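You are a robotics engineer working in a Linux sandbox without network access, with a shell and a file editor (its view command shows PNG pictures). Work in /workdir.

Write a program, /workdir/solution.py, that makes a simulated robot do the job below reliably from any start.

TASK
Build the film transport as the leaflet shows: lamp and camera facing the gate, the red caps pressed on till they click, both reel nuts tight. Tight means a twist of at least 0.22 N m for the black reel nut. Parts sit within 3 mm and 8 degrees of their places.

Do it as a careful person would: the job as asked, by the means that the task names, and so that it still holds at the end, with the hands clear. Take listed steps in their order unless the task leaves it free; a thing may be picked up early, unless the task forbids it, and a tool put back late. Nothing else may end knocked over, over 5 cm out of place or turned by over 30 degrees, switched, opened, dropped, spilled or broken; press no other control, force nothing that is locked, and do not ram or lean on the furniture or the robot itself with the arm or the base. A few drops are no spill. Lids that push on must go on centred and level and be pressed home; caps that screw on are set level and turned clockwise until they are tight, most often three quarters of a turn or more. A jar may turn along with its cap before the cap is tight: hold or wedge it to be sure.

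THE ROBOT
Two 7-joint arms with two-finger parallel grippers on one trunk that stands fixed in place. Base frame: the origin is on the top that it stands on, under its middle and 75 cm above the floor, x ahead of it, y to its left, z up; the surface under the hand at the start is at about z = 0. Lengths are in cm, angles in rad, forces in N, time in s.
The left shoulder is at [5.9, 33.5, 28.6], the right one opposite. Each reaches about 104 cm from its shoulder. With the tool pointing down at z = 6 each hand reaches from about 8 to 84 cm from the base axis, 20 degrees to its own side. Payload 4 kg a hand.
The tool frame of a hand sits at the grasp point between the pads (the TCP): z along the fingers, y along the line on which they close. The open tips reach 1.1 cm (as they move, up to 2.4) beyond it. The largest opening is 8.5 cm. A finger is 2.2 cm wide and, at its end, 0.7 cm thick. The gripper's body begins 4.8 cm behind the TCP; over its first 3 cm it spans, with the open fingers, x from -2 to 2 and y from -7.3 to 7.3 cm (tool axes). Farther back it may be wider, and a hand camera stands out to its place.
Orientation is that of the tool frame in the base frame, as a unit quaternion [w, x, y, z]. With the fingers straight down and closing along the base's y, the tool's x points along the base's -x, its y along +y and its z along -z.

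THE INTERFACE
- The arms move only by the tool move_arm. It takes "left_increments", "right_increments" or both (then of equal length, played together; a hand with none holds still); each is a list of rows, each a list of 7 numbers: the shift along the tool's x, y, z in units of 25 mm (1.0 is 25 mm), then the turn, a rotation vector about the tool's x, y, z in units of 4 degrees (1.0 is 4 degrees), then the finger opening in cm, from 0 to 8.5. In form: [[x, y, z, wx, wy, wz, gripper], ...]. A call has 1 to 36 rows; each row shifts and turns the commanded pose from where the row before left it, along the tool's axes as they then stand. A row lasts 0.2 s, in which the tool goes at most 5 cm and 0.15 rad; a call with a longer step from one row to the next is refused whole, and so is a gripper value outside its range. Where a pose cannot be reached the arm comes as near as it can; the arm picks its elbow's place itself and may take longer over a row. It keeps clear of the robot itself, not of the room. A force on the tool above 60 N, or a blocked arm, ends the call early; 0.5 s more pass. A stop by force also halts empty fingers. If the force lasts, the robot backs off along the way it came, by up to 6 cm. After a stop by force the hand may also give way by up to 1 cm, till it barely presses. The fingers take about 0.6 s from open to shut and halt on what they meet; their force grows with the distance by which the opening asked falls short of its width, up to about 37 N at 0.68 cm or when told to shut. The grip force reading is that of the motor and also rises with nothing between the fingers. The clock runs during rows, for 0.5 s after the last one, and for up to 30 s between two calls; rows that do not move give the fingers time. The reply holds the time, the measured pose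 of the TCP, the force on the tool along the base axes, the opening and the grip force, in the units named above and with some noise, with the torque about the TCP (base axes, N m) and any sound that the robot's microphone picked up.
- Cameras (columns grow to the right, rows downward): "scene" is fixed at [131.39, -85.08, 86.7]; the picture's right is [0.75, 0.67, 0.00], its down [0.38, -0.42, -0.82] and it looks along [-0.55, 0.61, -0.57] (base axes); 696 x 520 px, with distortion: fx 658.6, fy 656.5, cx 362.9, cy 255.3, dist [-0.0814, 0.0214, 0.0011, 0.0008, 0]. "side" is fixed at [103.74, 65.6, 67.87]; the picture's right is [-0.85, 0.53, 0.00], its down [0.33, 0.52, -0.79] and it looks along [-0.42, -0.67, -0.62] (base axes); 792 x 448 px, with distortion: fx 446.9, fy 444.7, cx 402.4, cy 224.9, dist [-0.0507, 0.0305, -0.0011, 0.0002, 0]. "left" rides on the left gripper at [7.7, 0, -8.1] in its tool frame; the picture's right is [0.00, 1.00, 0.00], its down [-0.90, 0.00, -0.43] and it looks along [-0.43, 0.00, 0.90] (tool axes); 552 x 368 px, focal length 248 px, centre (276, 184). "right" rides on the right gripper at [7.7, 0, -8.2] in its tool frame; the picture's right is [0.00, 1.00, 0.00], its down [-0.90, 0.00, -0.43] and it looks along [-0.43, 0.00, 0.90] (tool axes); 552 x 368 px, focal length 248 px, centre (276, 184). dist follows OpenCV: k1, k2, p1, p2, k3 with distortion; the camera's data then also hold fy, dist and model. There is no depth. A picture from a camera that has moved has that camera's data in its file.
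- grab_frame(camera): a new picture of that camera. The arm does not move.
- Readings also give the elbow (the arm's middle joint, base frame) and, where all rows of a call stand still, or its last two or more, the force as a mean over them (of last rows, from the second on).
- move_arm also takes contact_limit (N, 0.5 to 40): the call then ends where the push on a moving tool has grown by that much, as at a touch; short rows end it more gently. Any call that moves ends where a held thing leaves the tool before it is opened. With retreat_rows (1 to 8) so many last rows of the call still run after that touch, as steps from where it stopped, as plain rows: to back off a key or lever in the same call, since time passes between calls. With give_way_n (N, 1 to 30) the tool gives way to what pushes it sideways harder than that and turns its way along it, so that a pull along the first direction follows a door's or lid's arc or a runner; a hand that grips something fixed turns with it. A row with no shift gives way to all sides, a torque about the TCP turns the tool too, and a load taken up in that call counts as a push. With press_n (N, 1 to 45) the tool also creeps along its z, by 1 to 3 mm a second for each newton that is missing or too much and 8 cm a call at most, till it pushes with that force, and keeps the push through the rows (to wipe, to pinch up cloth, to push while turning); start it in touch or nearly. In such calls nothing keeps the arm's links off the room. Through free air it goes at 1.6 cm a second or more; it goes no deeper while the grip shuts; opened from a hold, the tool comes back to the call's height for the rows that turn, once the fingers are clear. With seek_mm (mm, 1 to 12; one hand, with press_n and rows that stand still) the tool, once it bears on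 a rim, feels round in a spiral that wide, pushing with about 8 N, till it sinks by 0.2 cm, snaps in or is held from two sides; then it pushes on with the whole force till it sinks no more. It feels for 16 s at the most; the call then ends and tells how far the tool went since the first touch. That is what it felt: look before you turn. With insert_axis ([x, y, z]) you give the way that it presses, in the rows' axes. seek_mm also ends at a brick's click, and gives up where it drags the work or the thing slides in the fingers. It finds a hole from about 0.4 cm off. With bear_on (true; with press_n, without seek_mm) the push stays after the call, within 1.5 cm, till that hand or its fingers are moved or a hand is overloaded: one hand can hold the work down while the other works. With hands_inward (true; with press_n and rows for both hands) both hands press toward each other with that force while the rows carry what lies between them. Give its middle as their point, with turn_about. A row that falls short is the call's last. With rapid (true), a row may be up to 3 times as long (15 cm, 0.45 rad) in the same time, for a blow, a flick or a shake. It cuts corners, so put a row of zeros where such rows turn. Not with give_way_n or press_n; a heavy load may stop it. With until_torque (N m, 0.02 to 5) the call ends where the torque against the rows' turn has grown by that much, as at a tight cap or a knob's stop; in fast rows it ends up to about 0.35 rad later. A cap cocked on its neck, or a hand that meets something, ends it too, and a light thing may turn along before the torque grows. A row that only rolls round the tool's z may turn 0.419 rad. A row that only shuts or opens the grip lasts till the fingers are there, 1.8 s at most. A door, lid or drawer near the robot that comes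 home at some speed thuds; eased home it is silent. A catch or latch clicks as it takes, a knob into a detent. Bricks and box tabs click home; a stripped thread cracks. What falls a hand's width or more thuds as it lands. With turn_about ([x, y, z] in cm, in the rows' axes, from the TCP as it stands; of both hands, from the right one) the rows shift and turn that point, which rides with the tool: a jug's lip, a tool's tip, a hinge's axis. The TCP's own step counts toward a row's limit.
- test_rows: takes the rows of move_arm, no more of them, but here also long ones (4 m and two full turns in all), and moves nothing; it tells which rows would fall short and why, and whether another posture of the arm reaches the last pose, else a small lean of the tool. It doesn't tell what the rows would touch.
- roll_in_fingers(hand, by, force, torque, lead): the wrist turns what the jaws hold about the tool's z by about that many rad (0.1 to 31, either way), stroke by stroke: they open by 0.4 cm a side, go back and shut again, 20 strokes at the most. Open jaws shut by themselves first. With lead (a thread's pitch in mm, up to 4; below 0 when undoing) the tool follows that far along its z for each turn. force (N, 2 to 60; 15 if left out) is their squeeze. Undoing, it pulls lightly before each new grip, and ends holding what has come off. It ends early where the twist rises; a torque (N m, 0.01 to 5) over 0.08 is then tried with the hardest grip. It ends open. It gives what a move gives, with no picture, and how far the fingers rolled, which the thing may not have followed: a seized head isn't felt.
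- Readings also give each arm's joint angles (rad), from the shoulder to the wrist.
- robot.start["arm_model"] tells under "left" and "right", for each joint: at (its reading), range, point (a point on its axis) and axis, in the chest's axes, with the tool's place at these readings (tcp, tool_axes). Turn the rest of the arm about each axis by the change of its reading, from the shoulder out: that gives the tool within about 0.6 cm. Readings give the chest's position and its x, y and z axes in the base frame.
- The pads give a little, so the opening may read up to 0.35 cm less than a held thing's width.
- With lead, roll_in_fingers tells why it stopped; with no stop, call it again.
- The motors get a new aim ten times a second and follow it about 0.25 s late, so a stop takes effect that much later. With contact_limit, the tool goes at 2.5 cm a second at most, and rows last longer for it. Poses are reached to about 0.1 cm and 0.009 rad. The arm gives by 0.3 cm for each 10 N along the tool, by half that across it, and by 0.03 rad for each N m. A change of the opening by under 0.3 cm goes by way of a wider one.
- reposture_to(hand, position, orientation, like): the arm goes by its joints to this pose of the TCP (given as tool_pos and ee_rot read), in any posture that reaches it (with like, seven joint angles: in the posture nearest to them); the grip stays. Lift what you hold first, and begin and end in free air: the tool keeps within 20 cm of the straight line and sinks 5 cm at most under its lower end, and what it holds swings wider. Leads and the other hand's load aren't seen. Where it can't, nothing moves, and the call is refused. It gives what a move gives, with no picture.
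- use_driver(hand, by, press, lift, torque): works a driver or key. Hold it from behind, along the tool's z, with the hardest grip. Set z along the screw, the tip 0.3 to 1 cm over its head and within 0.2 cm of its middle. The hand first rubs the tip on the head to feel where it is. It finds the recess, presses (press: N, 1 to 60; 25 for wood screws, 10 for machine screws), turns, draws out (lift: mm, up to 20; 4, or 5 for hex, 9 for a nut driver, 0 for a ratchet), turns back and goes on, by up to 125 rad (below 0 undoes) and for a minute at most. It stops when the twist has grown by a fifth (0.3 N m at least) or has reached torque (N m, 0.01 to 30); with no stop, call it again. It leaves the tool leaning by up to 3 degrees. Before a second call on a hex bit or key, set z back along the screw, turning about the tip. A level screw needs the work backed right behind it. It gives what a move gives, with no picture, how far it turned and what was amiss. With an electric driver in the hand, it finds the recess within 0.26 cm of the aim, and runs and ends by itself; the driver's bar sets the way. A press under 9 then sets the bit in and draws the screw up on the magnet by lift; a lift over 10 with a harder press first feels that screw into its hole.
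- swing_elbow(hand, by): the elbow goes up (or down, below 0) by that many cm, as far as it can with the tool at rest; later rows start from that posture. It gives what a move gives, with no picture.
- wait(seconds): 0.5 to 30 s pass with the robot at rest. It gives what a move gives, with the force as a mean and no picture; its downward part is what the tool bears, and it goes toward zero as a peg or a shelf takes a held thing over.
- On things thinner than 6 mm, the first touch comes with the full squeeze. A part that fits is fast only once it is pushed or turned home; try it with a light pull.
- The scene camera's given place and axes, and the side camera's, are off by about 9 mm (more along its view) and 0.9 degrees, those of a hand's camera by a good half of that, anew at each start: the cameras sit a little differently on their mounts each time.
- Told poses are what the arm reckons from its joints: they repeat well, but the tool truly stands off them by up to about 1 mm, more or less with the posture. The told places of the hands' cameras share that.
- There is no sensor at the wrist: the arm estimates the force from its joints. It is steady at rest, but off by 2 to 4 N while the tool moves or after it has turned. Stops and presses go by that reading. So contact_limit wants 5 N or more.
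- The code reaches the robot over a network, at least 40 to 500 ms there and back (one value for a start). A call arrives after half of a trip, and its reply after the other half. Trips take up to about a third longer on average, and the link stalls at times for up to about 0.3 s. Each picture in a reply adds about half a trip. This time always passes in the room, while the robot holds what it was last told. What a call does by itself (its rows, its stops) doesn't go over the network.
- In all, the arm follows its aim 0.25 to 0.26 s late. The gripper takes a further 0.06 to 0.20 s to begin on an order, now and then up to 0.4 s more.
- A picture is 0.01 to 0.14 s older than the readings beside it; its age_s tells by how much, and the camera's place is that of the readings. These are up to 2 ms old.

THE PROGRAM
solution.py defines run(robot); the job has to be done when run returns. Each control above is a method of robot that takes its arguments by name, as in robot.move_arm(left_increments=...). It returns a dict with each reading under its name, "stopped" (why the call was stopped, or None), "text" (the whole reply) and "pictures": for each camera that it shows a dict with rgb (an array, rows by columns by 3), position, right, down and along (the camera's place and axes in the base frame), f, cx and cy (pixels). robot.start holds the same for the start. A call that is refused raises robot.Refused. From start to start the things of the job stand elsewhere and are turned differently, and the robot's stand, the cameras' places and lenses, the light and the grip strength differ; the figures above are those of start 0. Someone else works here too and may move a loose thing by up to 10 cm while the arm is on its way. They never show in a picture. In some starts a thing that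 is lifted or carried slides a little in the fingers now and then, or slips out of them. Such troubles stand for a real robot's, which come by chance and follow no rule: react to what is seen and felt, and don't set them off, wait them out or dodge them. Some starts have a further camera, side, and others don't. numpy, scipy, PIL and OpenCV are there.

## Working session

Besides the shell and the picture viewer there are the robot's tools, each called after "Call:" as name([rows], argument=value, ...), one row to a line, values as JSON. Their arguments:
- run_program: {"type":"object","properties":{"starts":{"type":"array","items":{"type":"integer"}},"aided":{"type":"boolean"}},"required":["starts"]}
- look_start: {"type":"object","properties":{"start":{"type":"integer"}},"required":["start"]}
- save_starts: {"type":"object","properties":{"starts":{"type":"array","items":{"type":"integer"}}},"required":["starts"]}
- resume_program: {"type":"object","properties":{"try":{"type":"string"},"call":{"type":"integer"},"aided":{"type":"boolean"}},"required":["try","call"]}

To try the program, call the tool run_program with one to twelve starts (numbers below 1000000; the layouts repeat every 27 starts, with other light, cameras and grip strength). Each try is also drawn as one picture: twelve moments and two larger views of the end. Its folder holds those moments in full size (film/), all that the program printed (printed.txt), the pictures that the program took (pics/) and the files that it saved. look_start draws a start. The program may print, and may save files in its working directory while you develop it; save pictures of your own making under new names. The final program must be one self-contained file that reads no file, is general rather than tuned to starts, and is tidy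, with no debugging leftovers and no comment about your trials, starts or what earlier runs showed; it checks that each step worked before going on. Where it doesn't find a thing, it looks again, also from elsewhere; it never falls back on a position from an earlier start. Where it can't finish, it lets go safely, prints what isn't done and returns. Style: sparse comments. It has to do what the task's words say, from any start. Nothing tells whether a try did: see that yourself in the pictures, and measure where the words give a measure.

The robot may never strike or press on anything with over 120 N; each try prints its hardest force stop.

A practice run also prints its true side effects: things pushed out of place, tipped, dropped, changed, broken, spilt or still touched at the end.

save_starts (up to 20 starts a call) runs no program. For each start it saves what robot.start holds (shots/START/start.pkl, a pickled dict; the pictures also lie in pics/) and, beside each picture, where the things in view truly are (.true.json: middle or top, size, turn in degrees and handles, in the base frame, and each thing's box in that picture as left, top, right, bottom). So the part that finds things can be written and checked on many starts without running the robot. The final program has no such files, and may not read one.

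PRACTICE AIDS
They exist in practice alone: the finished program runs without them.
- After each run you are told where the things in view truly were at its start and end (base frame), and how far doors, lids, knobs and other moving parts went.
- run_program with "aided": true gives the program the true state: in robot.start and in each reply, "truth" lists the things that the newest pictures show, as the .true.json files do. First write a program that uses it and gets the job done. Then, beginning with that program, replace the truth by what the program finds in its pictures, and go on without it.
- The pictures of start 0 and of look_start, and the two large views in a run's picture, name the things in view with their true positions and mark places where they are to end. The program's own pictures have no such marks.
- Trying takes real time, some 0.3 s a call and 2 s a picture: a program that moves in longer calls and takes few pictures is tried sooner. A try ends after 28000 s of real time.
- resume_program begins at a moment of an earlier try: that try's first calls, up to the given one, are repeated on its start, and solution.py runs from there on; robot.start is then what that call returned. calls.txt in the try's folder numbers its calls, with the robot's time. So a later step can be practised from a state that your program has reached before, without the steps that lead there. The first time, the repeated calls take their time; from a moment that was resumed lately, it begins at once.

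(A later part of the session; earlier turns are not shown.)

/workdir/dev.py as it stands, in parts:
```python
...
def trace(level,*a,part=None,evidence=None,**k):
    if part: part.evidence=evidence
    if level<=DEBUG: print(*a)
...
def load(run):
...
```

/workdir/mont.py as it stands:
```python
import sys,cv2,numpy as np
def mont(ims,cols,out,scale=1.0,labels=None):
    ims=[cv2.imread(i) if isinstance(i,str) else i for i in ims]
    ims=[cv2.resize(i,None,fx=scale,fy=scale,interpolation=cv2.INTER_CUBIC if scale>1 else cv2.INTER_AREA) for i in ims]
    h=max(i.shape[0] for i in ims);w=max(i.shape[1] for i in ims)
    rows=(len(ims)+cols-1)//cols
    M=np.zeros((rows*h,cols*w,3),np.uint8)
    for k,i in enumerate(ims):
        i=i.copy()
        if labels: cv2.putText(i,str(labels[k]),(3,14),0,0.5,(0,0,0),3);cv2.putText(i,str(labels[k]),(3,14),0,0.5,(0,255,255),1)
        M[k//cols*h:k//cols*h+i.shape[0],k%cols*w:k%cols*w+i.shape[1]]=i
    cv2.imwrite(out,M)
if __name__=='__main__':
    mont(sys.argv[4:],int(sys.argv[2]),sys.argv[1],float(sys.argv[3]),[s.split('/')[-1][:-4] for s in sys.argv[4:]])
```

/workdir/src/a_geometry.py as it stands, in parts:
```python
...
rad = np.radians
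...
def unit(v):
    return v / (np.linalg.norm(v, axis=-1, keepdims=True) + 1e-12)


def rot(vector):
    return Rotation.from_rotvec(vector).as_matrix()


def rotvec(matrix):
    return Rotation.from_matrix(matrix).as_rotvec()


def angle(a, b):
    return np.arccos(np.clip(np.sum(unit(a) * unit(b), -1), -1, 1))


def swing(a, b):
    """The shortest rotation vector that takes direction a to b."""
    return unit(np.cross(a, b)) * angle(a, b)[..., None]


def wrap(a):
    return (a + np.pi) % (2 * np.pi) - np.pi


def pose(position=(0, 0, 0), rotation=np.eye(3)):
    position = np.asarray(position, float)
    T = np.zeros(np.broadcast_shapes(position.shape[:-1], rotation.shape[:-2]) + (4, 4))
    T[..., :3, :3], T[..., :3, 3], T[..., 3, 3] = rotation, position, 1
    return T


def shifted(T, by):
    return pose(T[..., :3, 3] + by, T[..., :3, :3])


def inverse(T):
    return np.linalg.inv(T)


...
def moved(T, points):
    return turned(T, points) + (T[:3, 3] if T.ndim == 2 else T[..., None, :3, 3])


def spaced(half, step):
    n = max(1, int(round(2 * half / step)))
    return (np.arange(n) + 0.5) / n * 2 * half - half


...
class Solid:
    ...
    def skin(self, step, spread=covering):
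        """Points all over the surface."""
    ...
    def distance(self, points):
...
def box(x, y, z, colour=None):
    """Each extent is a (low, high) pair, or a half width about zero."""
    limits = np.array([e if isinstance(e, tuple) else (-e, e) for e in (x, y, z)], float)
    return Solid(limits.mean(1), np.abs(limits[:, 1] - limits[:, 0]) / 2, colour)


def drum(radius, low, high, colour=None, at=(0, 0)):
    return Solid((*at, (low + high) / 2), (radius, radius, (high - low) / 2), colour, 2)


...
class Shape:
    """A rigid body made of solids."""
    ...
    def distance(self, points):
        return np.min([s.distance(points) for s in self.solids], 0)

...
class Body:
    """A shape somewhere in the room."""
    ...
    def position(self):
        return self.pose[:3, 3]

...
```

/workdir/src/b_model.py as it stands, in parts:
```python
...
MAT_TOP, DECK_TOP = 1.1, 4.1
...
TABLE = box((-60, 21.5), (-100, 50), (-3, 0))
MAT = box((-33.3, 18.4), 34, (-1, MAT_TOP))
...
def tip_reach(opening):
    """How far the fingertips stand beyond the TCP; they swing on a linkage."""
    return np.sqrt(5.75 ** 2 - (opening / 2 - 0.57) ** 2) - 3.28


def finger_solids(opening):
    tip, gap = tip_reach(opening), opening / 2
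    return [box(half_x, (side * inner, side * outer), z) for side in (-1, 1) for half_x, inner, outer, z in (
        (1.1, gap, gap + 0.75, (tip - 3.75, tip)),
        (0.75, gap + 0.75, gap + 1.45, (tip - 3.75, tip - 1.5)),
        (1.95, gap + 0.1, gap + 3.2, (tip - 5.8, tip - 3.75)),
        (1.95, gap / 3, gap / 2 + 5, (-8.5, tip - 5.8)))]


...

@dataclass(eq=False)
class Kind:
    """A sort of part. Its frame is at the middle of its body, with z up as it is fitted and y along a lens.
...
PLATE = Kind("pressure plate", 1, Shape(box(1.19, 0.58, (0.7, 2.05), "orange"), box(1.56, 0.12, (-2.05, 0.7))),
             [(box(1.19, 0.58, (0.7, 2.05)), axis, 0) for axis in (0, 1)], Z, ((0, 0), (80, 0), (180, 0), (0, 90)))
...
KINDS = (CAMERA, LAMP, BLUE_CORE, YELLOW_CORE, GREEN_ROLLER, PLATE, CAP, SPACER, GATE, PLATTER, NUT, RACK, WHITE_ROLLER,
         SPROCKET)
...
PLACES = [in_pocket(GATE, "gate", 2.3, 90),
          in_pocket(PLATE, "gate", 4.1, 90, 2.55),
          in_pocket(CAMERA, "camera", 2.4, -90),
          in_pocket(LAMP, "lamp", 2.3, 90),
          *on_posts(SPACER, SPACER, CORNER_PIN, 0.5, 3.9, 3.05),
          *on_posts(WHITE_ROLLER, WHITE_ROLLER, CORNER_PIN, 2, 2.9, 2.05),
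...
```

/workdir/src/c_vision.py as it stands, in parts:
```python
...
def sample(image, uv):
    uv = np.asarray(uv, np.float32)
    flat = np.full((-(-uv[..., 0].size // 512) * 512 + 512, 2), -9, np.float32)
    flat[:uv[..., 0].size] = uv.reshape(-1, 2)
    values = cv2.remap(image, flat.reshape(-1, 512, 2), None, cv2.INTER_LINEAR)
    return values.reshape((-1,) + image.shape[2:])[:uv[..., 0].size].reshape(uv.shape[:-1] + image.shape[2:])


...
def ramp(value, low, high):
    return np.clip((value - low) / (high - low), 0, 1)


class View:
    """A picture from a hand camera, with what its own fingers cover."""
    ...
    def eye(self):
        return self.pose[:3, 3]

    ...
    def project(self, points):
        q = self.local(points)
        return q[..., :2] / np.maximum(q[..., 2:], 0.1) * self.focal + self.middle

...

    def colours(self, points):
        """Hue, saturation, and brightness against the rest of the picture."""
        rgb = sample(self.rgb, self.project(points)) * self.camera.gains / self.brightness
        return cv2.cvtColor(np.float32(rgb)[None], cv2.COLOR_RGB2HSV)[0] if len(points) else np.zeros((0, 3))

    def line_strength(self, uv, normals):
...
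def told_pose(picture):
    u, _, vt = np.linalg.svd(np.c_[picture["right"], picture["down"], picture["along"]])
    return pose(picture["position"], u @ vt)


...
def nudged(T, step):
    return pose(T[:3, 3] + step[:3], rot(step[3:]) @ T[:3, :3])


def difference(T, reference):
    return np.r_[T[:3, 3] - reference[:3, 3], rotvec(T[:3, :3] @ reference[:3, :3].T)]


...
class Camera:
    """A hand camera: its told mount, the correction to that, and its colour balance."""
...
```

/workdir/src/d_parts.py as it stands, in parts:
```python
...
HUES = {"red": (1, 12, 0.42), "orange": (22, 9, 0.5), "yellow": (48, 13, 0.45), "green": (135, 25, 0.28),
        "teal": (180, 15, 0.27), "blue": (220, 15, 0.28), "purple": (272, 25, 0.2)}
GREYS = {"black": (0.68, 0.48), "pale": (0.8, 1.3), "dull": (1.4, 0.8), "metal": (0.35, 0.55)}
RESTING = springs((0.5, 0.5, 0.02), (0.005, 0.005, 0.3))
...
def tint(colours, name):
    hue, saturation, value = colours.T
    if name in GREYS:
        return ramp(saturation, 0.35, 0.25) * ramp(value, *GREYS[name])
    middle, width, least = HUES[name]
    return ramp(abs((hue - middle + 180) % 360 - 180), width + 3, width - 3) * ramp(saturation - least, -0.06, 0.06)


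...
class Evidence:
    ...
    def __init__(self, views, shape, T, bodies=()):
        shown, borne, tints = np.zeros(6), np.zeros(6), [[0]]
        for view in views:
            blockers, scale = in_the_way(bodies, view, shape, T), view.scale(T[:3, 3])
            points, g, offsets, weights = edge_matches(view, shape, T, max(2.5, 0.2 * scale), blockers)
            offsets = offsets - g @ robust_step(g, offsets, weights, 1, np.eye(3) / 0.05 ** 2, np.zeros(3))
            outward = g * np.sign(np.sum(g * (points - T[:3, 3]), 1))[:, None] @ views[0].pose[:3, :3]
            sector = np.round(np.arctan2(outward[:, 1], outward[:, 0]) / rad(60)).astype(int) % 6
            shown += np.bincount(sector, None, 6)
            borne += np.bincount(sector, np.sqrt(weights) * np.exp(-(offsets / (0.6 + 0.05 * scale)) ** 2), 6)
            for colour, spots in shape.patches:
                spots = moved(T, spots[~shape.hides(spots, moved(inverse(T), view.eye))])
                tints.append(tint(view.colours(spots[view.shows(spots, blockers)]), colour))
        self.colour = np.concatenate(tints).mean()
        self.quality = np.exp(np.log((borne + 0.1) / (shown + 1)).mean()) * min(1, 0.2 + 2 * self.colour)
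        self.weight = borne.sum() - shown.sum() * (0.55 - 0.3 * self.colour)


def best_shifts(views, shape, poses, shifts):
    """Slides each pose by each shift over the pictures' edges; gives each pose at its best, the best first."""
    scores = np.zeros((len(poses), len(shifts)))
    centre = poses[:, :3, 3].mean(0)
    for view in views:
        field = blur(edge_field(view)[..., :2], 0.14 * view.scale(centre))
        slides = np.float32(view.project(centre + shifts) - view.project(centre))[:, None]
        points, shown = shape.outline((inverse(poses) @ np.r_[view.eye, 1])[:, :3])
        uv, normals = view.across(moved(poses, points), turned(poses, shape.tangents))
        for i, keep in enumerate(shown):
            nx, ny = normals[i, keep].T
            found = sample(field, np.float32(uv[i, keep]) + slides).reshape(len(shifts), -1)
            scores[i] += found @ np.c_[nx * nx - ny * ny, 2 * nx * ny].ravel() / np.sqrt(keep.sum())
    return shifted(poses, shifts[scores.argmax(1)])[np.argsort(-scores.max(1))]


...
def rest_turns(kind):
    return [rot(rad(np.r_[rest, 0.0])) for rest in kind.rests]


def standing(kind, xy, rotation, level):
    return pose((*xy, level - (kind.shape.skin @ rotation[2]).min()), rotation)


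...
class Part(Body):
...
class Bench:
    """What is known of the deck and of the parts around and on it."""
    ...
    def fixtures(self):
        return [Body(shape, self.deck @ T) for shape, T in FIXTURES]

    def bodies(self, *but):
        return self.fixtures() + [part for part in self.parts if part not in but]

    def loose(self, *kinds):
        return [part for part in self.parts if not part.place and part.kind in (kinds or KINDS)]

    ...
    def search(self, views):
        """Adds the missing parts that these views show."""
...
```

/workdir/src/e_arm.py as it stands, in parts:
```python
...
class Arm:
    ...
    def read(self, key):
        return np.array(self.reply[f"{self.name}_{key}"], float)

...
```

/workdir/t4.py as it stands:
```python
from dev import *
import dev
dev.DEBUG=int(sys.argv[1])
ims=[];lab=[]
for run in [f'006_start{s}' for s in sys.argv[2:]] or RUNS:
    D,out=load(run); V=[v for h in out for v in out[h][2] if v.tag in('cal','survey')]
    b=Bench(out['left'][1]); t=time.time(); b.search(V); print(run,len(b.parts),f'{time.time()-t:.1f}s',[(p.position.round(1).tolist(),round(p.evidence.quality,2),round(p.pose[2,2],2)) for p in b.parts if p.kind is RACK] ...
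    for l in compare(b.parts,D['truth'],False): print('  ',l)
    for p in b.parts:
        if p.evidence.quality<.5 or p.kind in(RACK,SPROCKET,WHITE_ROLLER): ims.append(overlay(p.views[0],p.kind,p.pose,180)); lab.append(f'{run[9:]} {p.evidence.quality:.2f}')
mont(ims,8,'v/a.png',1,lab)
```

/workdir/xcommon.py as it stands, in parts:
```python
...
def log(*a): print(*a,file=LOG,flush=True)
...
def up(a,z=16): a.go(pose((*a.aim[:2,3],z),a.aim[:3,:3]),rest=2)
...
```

View /workdir/v/a.png

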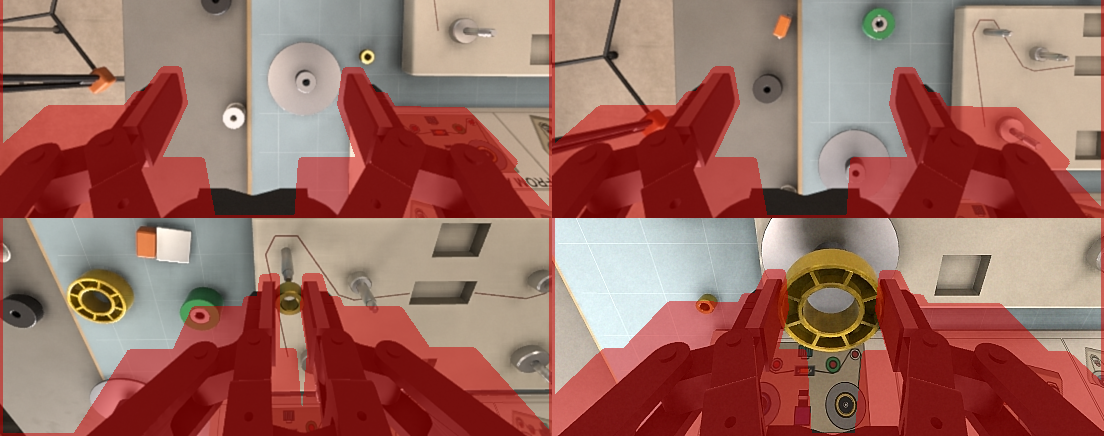

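```bash
cd /workdir && python3 - <<'E'
s=open('src/b_model.py').read()
a=s.index('def finger_solids'); b=s.index('@dataclass(eq=False)\nclass Kind')
s=s[:a]+'''def finger_solids(opening, wider=0.0):
    """The room that pads, links and palm take up from one opening to a wider one; the pads come first."""
    tip, gap = tip_reach(opening), opening / 2
    links = ((1.1, gap, gap + 0.75, (tip - 3.75, tip)),
             (0.9, gap + 0.75, gap + 1.45, (tip - 3.75, tip - 1.2)),
             (1.95, gap + 0.1, gap + 3.0, (tip - 5.8, tip - 3.75)),
             (1.95, gap / 2, gap / 3 + 6.3, (-8.5, tip - 5.8)))
    return [box(half_x, (side * inner, side * (outer + wider / 2)), z) for half_x, inner, outer, z in links
            for side in (-1, 1)] + [box(2, 3, (-8.5, -4.4))]


HAND_BODY = Shape(box(3.9, 4.4, (-14, -6.3)), drum(4.8, -35, -14), box((3.9, 10.5), 2.6, (-12.5, -6.6)), step=1.2)


'''+s[b:]
open('src/b_model.py','w').write(s)

s=open('src/c_vision.py').read()
s=s.replace('''    def colours(self, points):
        """Hue, saturation, and brightness against the rest of the picture."""
        rgb = sample(self.rgb, self.project(points)) * self.camera.gains / self.brightness
        return cv2.cvtColor(np.float32(rgb)[None], cv2.COLOR_RGB2HSV)[0] if len(points) else np.zeros((0, 3))
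''','''    def colours(self, points=None):
        """Hue, saturation, and brightness against the rest of the picture, at some points or in every pixel."""
        rgb = self.rgb if points is None else sample(self.rgb, self.project(points))
        rgb = np.float32(rgb * self.camera.gains / self.brightness)
        return cv2.cvtColor(rgb.reshape(1, -1, 3), cv2.COLOR_RGB2HSV).reshape(rgb.shape) if rgb.size else rgb
''')
open('src/c_vision.py','w').write(s)

s=open('src/d_parts.py').read()
s=s.replace('"pale": (0.8, 1.3), "dull": (1.4, 0.8)','"pale": (0.85, 1.2), "dull": (1.2, 0.85)').replace("hue, saturation, value = colours.T","hue, saturation, value = np.moveaxis(colours, -1, 0)")
s=s.replace('''        for i, keep in enumerate(shown):''','''        colour, spots = shape.patches[0]
        tinted, spots = tint(view.colours(), colour), view.project(moved(poses, spots[::len(spots) // 40 + 1]))
        for i, keep in enumerate(shown):
            scores[i] += 3 * sample(tinted, np.float32(spots[i]) + slides).mean(1)''')
s=s.replace("(0.55 - 0.3 * self.colour)","(0.65 - 0.45 * self.colour)")
s=s.replace('''        self.quality = np.exp(np.log((borne + 0.1) / (shown + 1)).mean()) * min(1, 0.2 + 2 * self.colour)
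''','''        self.quality = np.exp(np.log((borne + 0.1) / (shown + 1)).mean()) * min(1, 0.2 + 2 * self.colour)
        if shape.patches[0][0] in HUES:
            self.quality += 0.2 * self.colour
''')
open('src/d_parts.py','w').write(s)
E
python3 t4.py 0 2>&1 | sed 's/np.float64//g'
```

```text
006_start0 21 30.1s [([71.7, 17.0, 1.9], (0.68), (1.0))]
006_start1 21 38.7s [([66.8, 17.2, 1.9], (0.71), (1.0))]
   reel nut [49.2 34.7  0.7] d=0.15 tilt 8/0 dyaw 0 q=0.76 rest=False nv=4
006_start7 21 37.4s [([71.8, 17.1, 1.9], (0.69), (1.0))]
   blue core [ 72.  -38.3   1.5] d=0.27 tilt 21/18 dyaw 0 q=0.80 rest=False nv=4
006_start15 21 34.4s [([71.7, 26.9, 1.9], (0.7), (1.0))]
006_start25 20 31.5s [([71.8, 11.9, 1.9], (0.69), (1.0))]
   white roller [64.5 28.9  1.2] d=60.46 tilt 31/90 dyaw 0 q=0.72 rest=False nv=3
006_start26 21 30.8s [([71.8, 26.9, 1.9], (0.66), (1.0))]
   pressure plate [72.3 13.1  1.6] d=0.17 tilt 80/80 dyaw 0 q=0.42 rest=True nv=4
   reel nut [ 74.6 -22.    1.8] d=0.09 tilt 10/0 dyaw 0 q=0.62 rest=False nv=4
```

```bash
cd /workdir && cat > src/e_arm.py <<'E'
# ---------------------------------------------------------------- the arms

DOWN = np.diag([1.0, -1, -1])
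OPEN = 8.5
UPPER_ARM, FOREARM, HAND_LENGTH = 42.08, 31.43, 30.95
ELBOW_UP = [0, 0.4, 0, 1.4, 0, 1.3, 0]


class Setback(Exception):
    """A step did not work."""


def lean_and_yaw(rotation):
    x, z = rotation[..., 0], rotation[..., 2]
    level = x - (z - Z) * (x[..., 2] / (z[..., 2] - 1 - 1e-9))[..., None]
    return swing(-Z, z), np.arctan2(level[..., 1], level[..., 0])


def hand_pose(position, yaw=0.0, lean=np.zeros(3)):
    return pose(position, rot(lean) @ rot(Z * yaw) @ DOWN)


class Arm:
    """One arm. `aim` mirrors the commanded pose, from which the robot counts its rows."""

    def __init__(self, robot, name, side):
        self.robot, self.name, self.side, self.reply = robot, name, side, robot.start
        self.shoulder = np.array([5.9, 33.5 * side, 28.6])
        self.home = hand_pose((47, 41 * side, 28))
        self.aim, self.opening, self.heard = self.tool, OPEN, ""
        self.camera = Camera(inverse(self.tool) @ told_pose(self.picture()))

    def read(self, key):
        return np.array(self.reply[f"{self.name}_{key}"], float)

    @property
    def tool(self):
        return pose(self.read("tool_pos"), Rotation.from_quat(np.roll(self.read("ee_rot"), -1)).as_matrix())

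    @property
    def width(self):
        return float(self.read("grip_width"))

    def picture(self):
        return self.robot.grab_frame(camera=self.name)["pictures"][self.name]

    def look(self):
        return View(self.picture(), self.camera, self.width)

    def bearing(self, T):
        out = T[..., :3, 3] - self.shoulder
        return np.arctan2(out[..., 1], out[..., 0])

    def joints(self, T):
        """Where elbow and wrist are for a tool pose, with the elbow up."""
        wrist = T[..., :3, 3] - HAND_LENGTH * T[..., :3, 2]
        span, out = np.linalg.norm(wrist - self.shoulder, axis=-1, keepdims=True), unit(wrist - self.shoulder)
        along = np.minimum((span ** 2 + UPPER_ARM ** 2 - FOREARM ** 2) / (2 * span), UPPER_ARM)
        return self.shoulder + along * out + np.sqrt(UPPER_ARM ** 2 - along ** 2) * unit(Z - out * out[..., 2:]), wrist

    def strain(self, T):
        """How awkward tool poses are for the arm; infinite out of reach."""
        elbow, wrist = self.joints(T)
        lean, yaw = lean_and_yaw(T[..., :3, :3])
        lean, roll = np.linalg.norm(lean, axis=-1), np.abs(wrap(yaw - self.bearing(T)))
        span = np.linalg.norm(wrist + np.maximum(13 - T[..., 2, 3:], 0) * Z - self.shoulder, axis=-1)
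        bend = angle(wrist - elbow, T[..., :3, 2])
        cost = (lean / 0.45) ** 2 + lean + 0.5 * (roll / 2.5) ** 2 + 2 * ramp(span, 66, 71) + 2 * ramp(bend, 0.25, 0)
        able = (lean < 1) & (roll < 3) & (span < 71) & (span > 27) & (bend < 1.9) & (wrist[..., 0] > 20)
        return np.where(able, cost, np.inf)

    def over(self, position, roll=0.0):
        """A pose at a position that leans out only as far as the reach asks for."""
        bearing = self.bearing(pose(position))
        poses = [hand_pose(position, bearing + roll, rot(Z * bearing) @ -Y * rad(lean)) for lean in range(-15, 50, 5)]
        return min(poses[::-1], key=self.strain)

    def line(self, a, b, step=4.5, arc=0.13):
        """Poses from a to b that turn the way round which the wrist allows."""
        (lean_a, yaw_a), (lean_b, yaw_b) = lean_and_yaw(a[:3, :3]), lean_and_yaw(b[:3, :3])
        turn = wrap(yaw_b - self.bearing(b)) - wrap(yaw_a - self.bearing(a)) + self.bearing(b) - self.bearing(a)
        if abs(wrap(turn)) < 0.25:
            turn = wrap(turn)
        count = max(np.linalg.norm((b - a)[:3, 3]) / step, np.hypot(turn, np.linalg.norm(lean_b - lean_a)) / arc)
        return [hand_pose(a[:3, 3] + t * (b - a)[:3, 3], yaw_a + t * turn, lean_a + t * (lean_b - lean_a))
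                for t in np.linspace(0, 1, int(count) + 2)[1:]]

    def rows(self, poses):
        steps = [inverse(a) @ b for a, b in zip([self.aim] + poses, poses)]
        rows = [np.r_[s[:3, 3] / 2.5, rotvec(s[:3, :3]) / rad(4), self.opening].tolist() for s in steps]
        return {f"{self.name}_increments": rows}

    def call(self, control, **arguments):
        self.reply = getattr(self.robot, control)(**arguments)
        self.heard += " ".join(line for line in self.reply["text"].splitlines() if line.startswith("heard"))
        trace(2, control, arm=self, arguments=arguments)
        return self.reply["stopped"]

    def play(self, poses, **options):
        """Sends the tool through the poses, a row for each. Returns why it stopped, if it did."""
        for start in range(0, len(poses), 36):
            batch = poses[start:start + 36]
            stopped = self.call("move_arm", **self.rows(batch), **options)
            self.aim = self.tool if stopped or "press_n" in options else batch[-1]
            if stopped:
                return stopped

    def go(self, *targets, step=4.5, **options):
        return self.play([T for a, b in zip((self.aim,) + targets, targets) for T in self.line(a, b, step)], **options)

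    def fly(self, *targets):
        """Moves through free air and comes to rest at the last target."""
        for _ in range(3):
            poses = [T for a, b in zip((self.aim,) + targets, targets) for T in self.line(a, b)]
            stopped = self.play(poses + poses[-1:] * 2)
            if stopped:
                raise Setback(f"the {self.name} arm stopped: {stopped}")
            error = difference(self.tool, self.aim)
            if np.linalg.norm(error[:3]) < 0.17 and np.linalg.norm(error[3:]) < 0.016:
                self.aim = nudged(self.aim, 0.4 * error)
                return
            trace(1, "resync", error)
            self.aim, targets = self.tool, (shifted(targets[-1], 0.4 * Z), targets[-1])
        if np.linalg.norm(error[:3]) > 0.35 or np.linalg.norm(error[3:]) > 0.04:
            raise Setback(f"the {self.name} arm falls short")

    def reaches(self, T):
        above = shifted(T, max(14 - T[2, 3], 0) * Z)
        return "short" not in self.robot.test_rows(**self.rows(self.line(self.aim, above, 12, 0.4) + [T]))["text"]

    def grip(self, opening):
        self.opening = float(min(opening, OPEN))
        self.play([self.aim])

    def press(self, force, **options):
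        self.play([self.aim] * 4, press_n=force, **options)

    def feel_down(self, force):
        self.press(force, seek_mm=4, insert_axis=(-self.aim[2, :3]).tolist())

    def unwind(self):
        """Brings the arm, well clear of everything, into the posture in which its wrist turns freely both ways."""
        for goal in ((*self.aim[:2, 3], max(self.aim[2, 3], 20)), (50, 35 * self.side, 34)):
            self.go(pose(goal, self.aim[:3, :3]))
        T = hand_pose((50, 37 * self.side, 32))
        self.call("reposture_to", hand=self.name, position=T[:3, 3].tolist(), like=ELBOW_UP,
                  orientation=np.roll(Rotation.from_matrix(T[:3, :3]).as_quat(), 1).tolist())
        self.aim = self.tool
        self.fly(self.home)


E
cat > src/f_plan.py <<'E'
# ---------------------------------------------------------------- choosing a grasp

TRAVEL_HEIGHT = 10.5
SPARE_OPENINGS = (2.0, 0.9)
LEAST_GAP = 0.13


@lru_cache(None)
def fingers(opening, wider=0.0):
    return Shape(*finger_solids(opening, wider), step=0.6)


def spins(step=15):
    return pose(rotation=rot(np.outer(rad(np.arange(0, 360, step)), Z)))


def likenesses(kind, T):
    """The poses that look the same as T."""
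    if kind.round:
        T = T @ pose(rotation=rot(Z * np.arctan2(T[2, 1], T[2, 0] + 0.02))) @ spins()
    return np.reshape([T @ likeness for likeness in kind.likenesses], (-1, 4, 4))


@lru_cache(None)
def grasps(kind):
    """Tool poses in a part's frame, with the width held and a cost that grows as the hold gets slighter."""
    found = []
    for face, axis, cost in kind.holds:
        closing, width, half = np.eye(3)[axis], 2 * face.half[axis], face.half[2]
        tip, hand = tip_reach(width), fingers(width + 0.5)
        spots = face.centre + np.array(list(itertools.product(*[spaced(h, h / 4 + 1e-3) for h in face.half * (1 - closing)])))
        anchors, asides = ([0], [-0.45, 0, 0.45]) if half < 1.5 else ([1.1 - half, 0, half - 1.1], [0])
        depths = np.linspace(-0.3, min(half, 1.3), 9 if kind.round else 5)
        for pitch, way in itertools.product(rad(np.arange(-180, 180, 7.5)), [1] if kind.round else [1, -1]):
            z = rot(closing * pitch) @ -Z
            axes = np.c_[np.cross(way * closing, z), way * closing, z]
            G = pose([face.centre + anchor * Z + axes @ (aside, 0, depth - tip)
                      for anchor, aside, depth in itertools.product(anchors, asides, depths)], axes)
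            local = moved(inverse(G), spots)
            inside = np.minimum(1.1 - np.abs(local[..., 0]), tip - local[..., 2])
            share = ramp(inside, 0, 0.4).mean(1) * max(1, half / 1.3) * max(1, face.half[1 - axis] / 0.9)
            free = hand.distance(moved(inverse(G), kind.shape.skin[::2])).min(1) > 0.1
            costs = cost + 2.5 * np.maximum(1 - share, 0) + 0.5 * np.minimum(np.abs(local[..., 0].mean(1)), 0.5)
            found += [(T, width, c) for T, c in zip(G[free & (share > 0.25)], costs[free & (share > 0.25)])]
    return [np.array(column) for column in zip(*found)]


class Clutter:
    """What a hand has to keep clear of."""

    def __init__(self, bench, *but):
        self.ground = Body(Shape(TABLE, MAT, step=50), bench.deck)
        self.leaflet = bench.fixtures()[1]
        self.points = np.concatenate([moved(body.pose, body.shape.skin) for body in bench.bodies(*but)])

    def leaflet_gap(self, arm, T):
        elbow, wrist = arm.joints(T)
        links = np.r_[np.linspace(arm.shoulder, elbow, 15), np.linspace(elbow, wrist, 12)]
        hand = moved(T, np.r_[HAND_BODY.skin, fingers(OPEN).skin])
        return min(self.leaflet.distance(links).min() - 4, self.leaflet.distance(hand).min())

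    def crowding(self, arm, T, width):
        """A cost for gripping or letting go at a pose, and the opening to come and go with."""
        points = moved(inverse(T), self.points[np.linalg.norm(self.points - T[:3, 3], axis=1) < 17])
        body = min(HAND_BODY.distance(points).min(initial=9), self.ground.distance(moved(T, HAND_BODY.skin)).min(),
                   self.leaflet_gap(arm, T) - 0.7)
        if body < 0.5:
            return np.inf, OPEN
        points = points[(np.abs(points[:, 1]) < 9) & (np.abs(points[:, 0]) < 7)]
        points = np.concatenate([points - rise * T[2, :3] for rise in (0, 1.2, 3)])
        choices = []
        for extra, spare in enumerate(SPARE_OPENINGS):
            hand = fingers(width, min(spare, OPEN - width))
            gap, ground = hand.distance(points).min(initial=9), self.ground.distance(moved(T, hand.skin)).min()
            cost = 0.8 * extra + 2 * ramp(gap, 0.7, 0.1) ** 2 + ramp(ground, 0.25, 0.1) + ramp(body, 2, 0.5)
            choices.append((cost if min(gap, ground) > LEAST_GAP else np.inf, min(width + spare, OPEN)))
            if gap > 0.45:
                break
        return min(choices)


@dataclass
class Transfer:
    """One arm's way to take a part and set it down at `goal`."""
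    arm: Arm
    cost: float
    grasp: np.ndarray
    width: float
    likeness: np.ndarray
    goal: np.ndarray
    openings: list


def plan_transfer(arm, part, goals, clutter, goal_costs=0.0, most_lean=1.0, limit=np.inf):
    """The cheapest transfer to any of the goal poses, or None. Only promising grasps get the costly checks."""
    G, widths, costs = grasps(part.kind)
    ends, tables, openings = (likenesses(part.kind, part.pose), goals), [], ({}, {})
    for poses, extra, lean in zip(ends, (0.0, goal_costs), (1.0, most_lean)):
        table = np.full((len(poses), len(G)), np.inf)
        i, g = np.nonzero((poses[:, 2, :3] @ G[:, :3, 2].T < -np.cos(lean)) & np.isfinite(costs))
        T = poses[i] @ G[g]
        corners = [np.c_[np.full(len(g), x), y * (widths[g] / 2 + 0.75), tip_reach(widths[g])]
                   for x in (-1.1, 1.1) for y in (-1, 1)]
        aground = clutter.ground.distance(moved(T, np.stack(corners, 1))).min(1) < LEAST_GAP
        table[i, g] = np.where(aground, np.inf, arm.strain(T))
        tables.append(table + np.reshape(extra, (-1, 1)))
        costs = np.where(np.isfinite(table.min(0)), costs, np.inf)
    for _ in range(2500):
        totals = costs + tables[0].min(0) + tables[1].min(0)
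        g = totals.argmin()
        if not totals[g] < limit:
            return None
        picks = [table[:, g].argmin() for table in tables]
        for i, poses, table, opening in zip(picks, ends, tables, openings):
            if (i, g) not in opening:
                cost, opening[i, g] = clutter.crowding(arm, poses[i] @ G[g], widths[g])
                table[i, g] += cost
                break
        else:
            short = [end for end in (0, 1) if not arm.reaches(ends[end][picks[end]] @ G[g])]
            if not short:
                return Transfer(arm, totals[g], G[g], widths[g], inverse(part.pose) @ ends[0][picks[0]], goals[picks[1]],
                                [opening[i, g] for i, opening in zip(picks, openings)])
            for end in short:
                trace(1, "unreachable", arm.name, (ends[end][picks[end]] @ G[g])[:3].ravel())
                alike = np.einsum("sab,gbc,ac->sg", ends[end][:, :3, :3], G[:, :3, :3], (ends[end][picks[end]] @ G[g])[:3, :3],
                                  optimize=True)
                tables[end][alike > 1 + 2 * np.cos(rad(12))] = np.inf


def best_transfer(arms, part, goals, clutter, **limits):
    best = None
    for arm in sorted(arms, key=lambda arm: -arm.side * part.position[1]):
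        best = plan_transfer(arm, part, goals, clutter, limit=best.cost - 0.3 if best else np.inf, **limits) or best
    return best


def free_spots(bench, part, near):
    """Roomy spots on the mat close to a point, with their costs."""
    spots = moved(bench.deck, box((-9, 14), 29, (MAT_TOP + 0.5, MAT_TOP + 0.5)).skin(2.0))
    room = np.min([body.distance(spots) for body in bench.bodies(part)], 0) - part.shape.size
    costs = np.where(room > 1, np.linalg.norm(spots - near, axis=1) / 12 + 2 * ramp(room, 5, 1), np.inf)
    found = []
    while len(found) < 4 and np.isfinite(costs.min()):
        found.append((spots[costs.argmin()], costs.min()))
        costs[np.linalg.norm(spots - found[-1][0], axis=1) < 6] = np.inf
    return found


def plan_set_down(arms, bench, part, rests):
    """A transfer to a free spot on the mat. A part laid on its side gets its foot pointing away from the robot."""
    near = np.array([min(part.position[0], 54), 26 * np.sign(part.position[1] - bench.deck[1, 3]) + bench.deck[1, 3], 0])
    goals, costs = [], []
    for (spot, cost), rest, spin in itertools.product(free_spots(bench, part, near), rests, spins(20)):
        goal = standing(part.kind, spot[:2], spin[:3, :3] @ rest, MAT_TOP)
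        if abs(goal[2, 2]) > 0.9 or goal[0, 2] < -0.45:
            goals.append(goal)
            costs.append(cost)
    return best_transfer(arms, part, np.array(goals), Clutter(bench, part), goal_costs=np.array(costs)) if goals else None


E
cat > t8.py <<'E'
from dev import *
class FakeArm(Arm):
    def __init__(s,name,side): s.name=name; s.side=side; s.shoulder=np.array([5.9,33.5*side,28.6])
    def reaches(s,T): return True
arms=[FakeArm('left',1),FakeArm('right',-1)]
def desc(a,T):
    l,y=lean_and_yaw(T[:3,:3]); return f"lean {np.degrees(np.linalg.norm(l)):.0f} roll {np.degrees(wrap(y-a.bearing(T))):.0f} span {np.linalg.norm(a.joints(T)[1]-a.shoulder):.0f}"
if __name__=='__main__':
  for s in sys.argv[1:]:
    f=f'bench{s}.pkl'
    if not os.path.exists(f):
        D,out=load(f'006_start{s}'); V=[v for h in out for v in out[h][2] if v.tag in('cal','survey')]; b=Bench(out['left'][1]); b.search(V); pickle.dump((b.deck,[(p.kind.name,p.pose) for p in b.parts]),open(f,'wb'))
    deck,P=pickle.load(open(f,'rb')); b=Bench(deck); K={k.name:k for k in KINDS}; b.parts=[Part(K[n].shape,T,K[n],[],True) for n,T in P]; print('==',s); T0=time.time()
    for pl in PLACES:
        Q=deck@pl.pose; p=min(b.loose(pl.kind),key=lambda p:-p.position[1]*np.sign(pl.pose[1,3])); t=time.time()
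        tr=best_transfer(arms,p,likenesses(p.kind,Q),Clutter(b,p),most_lean=1 if p.kind is PLATE else .6); tag=''
        if not tr: tr=plan_set_down(arms,b,p,rest_turns(p.kind)[1:2] if p.kind is PLATE else rest_turns(p.kind)[:1]); tag='STAGE'
        if not tr or tr.cost>3.2 or time.time()-t>3 or s=='0': print(f'{str(pl):28s}',tag,p.position.round(),f'{np.degrees(p.tilt):.0f} {time.time()-t:.1f}s',tr and f"{tr.arm.name[0]} cost {tr.cost:.1f} {desc(tr.arm,p.pose@tr.likeness@tr.grasp)} | {desc(tr.arm,tr.goal@tr.grasp)} w {tr.width} {np.array(tr.openings)-tr.width} held {inverse(tr.grasp)[[0,2],3].round(2)}")
        p.pose=Q; p.place=pl
    print('total',time.time()-T0)
E
python3 t8.py 0 7 25 26 | sed 's/ \+/ /g'
```

```text
== 0
film gate [ 62. -21. 3.] 0 0.6s r cost 0.2 lean 0 roll 74 span 58 | lean 0 roll -29 span 63 w 4.8 [2. 2.] held [-0. 1.67]
pressure plate [56. 19. 2.] 80 0.5s l cost 10.3 lean 35 roll -110 span 61 | lean 45 roll -145 span 48 w 2.38 [2. 2.] held [0.97 3.46]
camera [69. 31. 4.] 2 0.6s l cost 0.3 lean 2 roll -88 span 63 | lean 0 roll 39 span 58 w 3.4 [2. 2.] held [0. 1.86]
lamp house [ 72. -28. 3.] 0 0.5s r cost 1.4 lean 7 roll -84 span 67 | lean 8 roll -28 span 63 w 3.4 [2. 2.] held [-0. 1.86]
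brass spacer on the left [51. 32. 1.] 0 2.2s l cost 2.4 lean 0 roll -88 span 45 | lean 0 roll 8 span 63 w 1.6 [2. 2.] held [0.45 2.37]
brass spacer on the right [57. 31. 2.] 0 3.6s l cost 5.0 lean 15 roll 3 span 43 | lean 15 roll -5 span 68 w 1.6 [2. 2.] held [-0.45 2.47]
white roller on the left [44. 32. 2.] 32 0.6s l cost 2.3 lean 18 roll 77 span 38 | lean 15 roll 8 span 55 w 2.5 [2. 2.] held [0. 1.75]
white roller on the right [ 71. -36. 2.] 0 0.3s r cost 1.2 lean 0 roll 1 span 65 | lean 0 roll -17 span 61 w 2.5 [2. 2.] held [-0. 1.75]
sprocket on the left [ 51. -38. 2.] 32 0.3s r cost 2.1 lean 18 roll -64 span 47 | lean 15 roll -4 span 59 w 2.85 [2. 2.] held [-0. 1.57]
green roller on the right [37. 28. 2.] 0 0.4s r cost 1.5 lean 8 roll -4 span 65 | lean 8 roll 22 span 57 w 3.56 [2. 2.] held [-0. 1.83]
red cap on the left [58. 26. 2.] 0 1.6s l cost 1.4 lean 0 roll -6 span 53 | lean 0 roll -2 span 64 w 1.8 [2. 2.] held [-0. 2.26]
red cap on the right [ 71. -22. 2.] 0 2.5s r cost 2.1 lean 8 roll 4 span 62 | lean 8 roll -23 span 57 w 1.8 [2. 2.] held [0. 2.39]
red cap on the left [75. 3. 2.] 0 1.0s l cost 4.3 lean 15 roll 7 span 68 | lean 15 roll 23 span 56 w 1.8 [2. 2.] held [-0. 2.51]
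red cap on the right [ 55. -22. 2.] 0 1.3s r cost 1.5 lean 0 roll 32 span 51 | lean 0 roll 13 span 62 w 1.8 [2. 2.] held [-0. 2.26]
reel platter on the left [46. 24. 2.] 0 0.9s l cost 0.8 lean 0 roll 17 span 42 | lean 0 roll -0 span 55 w 2.44 [2. 2.] held [-0. 2.06]
reel platter on the right [ 47. -30. 2.] 0 0.7s r cost 0.8 lean 0 roll -4 span 41 | lean 0 roll 6 span 52 w 2.44 [2. 2.] held [-0. 2.06]
blue core on the left [ 60. -29. 2.] 0 2.1s r cost 1.3 lean 0 roll 5 span 55 | lean 0 roll 4 span 63 w 4.97 [2. 2.] held [-0. 1.89]
yellow core on the right [69. 37. 1.] 0 3.8s l cost 1.9 lean 0 roll -4 span 63 | lean 0 roll -0 span 67 w 4.97 [2. 2.] held [-0. 1.89]
reel nut on the left [72. 22. 2.] 0 0.2s l cost 1.0 lean 8 roll -38 span 64 | lean 8 roll -0 span 51 w 3.56 [2. 2.] held [-0.03 2.04]
reel nut on the right [ 60. -41. 1.] 0 0.0s r cost 0.5 lean 0 roll -5 span 55 | lean 0 roll 6 span 53 w 3.56 [2. 2.] held [-0. 2.04]
total 23.80239176750183
== 7
pressure plate [59. 32. 2.] 64 0.6s l cost 7.0 lean 26 roll -64 span 61 | lean 38 roll 35 span 50 w 2.38 [2. 2.] held [-1.29 3.58]
lamp house STAGE [ 62. -40. 2.] 75 0.0s r cost 6.7 lean 37 roll 85 span 58 | lean 38 roll -71 span 65 w 3.4 [2. 2.] held [0. 1.46]
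brass spacer on the left [73. 21. 2.] 0 4.8s l cost 3.5 lean 8 roll 56 span 66 | lean 8 roll 22 span 60 w 1.6 [2. 2.] held [-0.45 2.37]
brass spacer on the right [ 71. -18. 2.] 0 4.9s r cost 2.7 lean 8 roll -44 span 64 | lean 8 roll -17 span 58 w 1.6 [2. 2.] held [-0.45 2.37]
green roller on the right [76. 4. 2.] 0 0.1s l cost 3.3 lean 15 roll 6 span 67 | lean 15 roll -7 span 63 w 3.56 [2. 2.] held [0. 1.83]
red cap on the right [75. 12. 2.] 0 0.5s l cost 4.3 lean 15 roll 4 span 64 | lean 15 roll -5 span 68 w 1.8 [2. 2.] held [-0. 2.51]
blue core on the left [ 72. -38. 2.] 21 8.9s r cost 2.8 lean 10 roll -53 span 64 | lean 15 roll -41 span 57 w 4.97 [2. 2.] held [-0.45 2.03]
yellow core on the right [57. 24. 2.] 0 4.9s l cost 1.9 lean 8 roll -11 span 48 | lean 8 roll -0 span 62 w 4.97 [2. 2.] held [0. 2.03]
total 32.26745319366455
== 25
brass spacer on the left STAGE [77. -1. 1.] 90 0.0s None
brass spacer on the right [75. -6. 2.] 0 1.1s r cost 4.3 lean 15 roll -7 span 67 | lean 15 roll -12 span 52 w 1.6 [2. 2.] held [-0.45 2.37]
white roller on the left STAGE [ 77. -30. 2.] 31 0.2s r cost 6.2 lean 14 roll -0 span 64 | lean 45 roll 46 span 31 w 2.5 [2. 2.] held [-0.45 2.08]Traceback (most recent call last):
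  File "/workdir/t8.py", line 15, in <module>
    Q=deck@pl.pose; p=min(b.loose(pl.kind),key=lambda p:-p.position[1]*np.sign(pl.pose[1,3])); t=time.time()
                      ~~~^^^^^^^^^^^^^^^^^^^^^^^^^^^^^^^^^^^^^^^^^^^^^^^^^^^^^^^^^^^^^^^^^^^^
ValueError: min() iterable argument is empty
```

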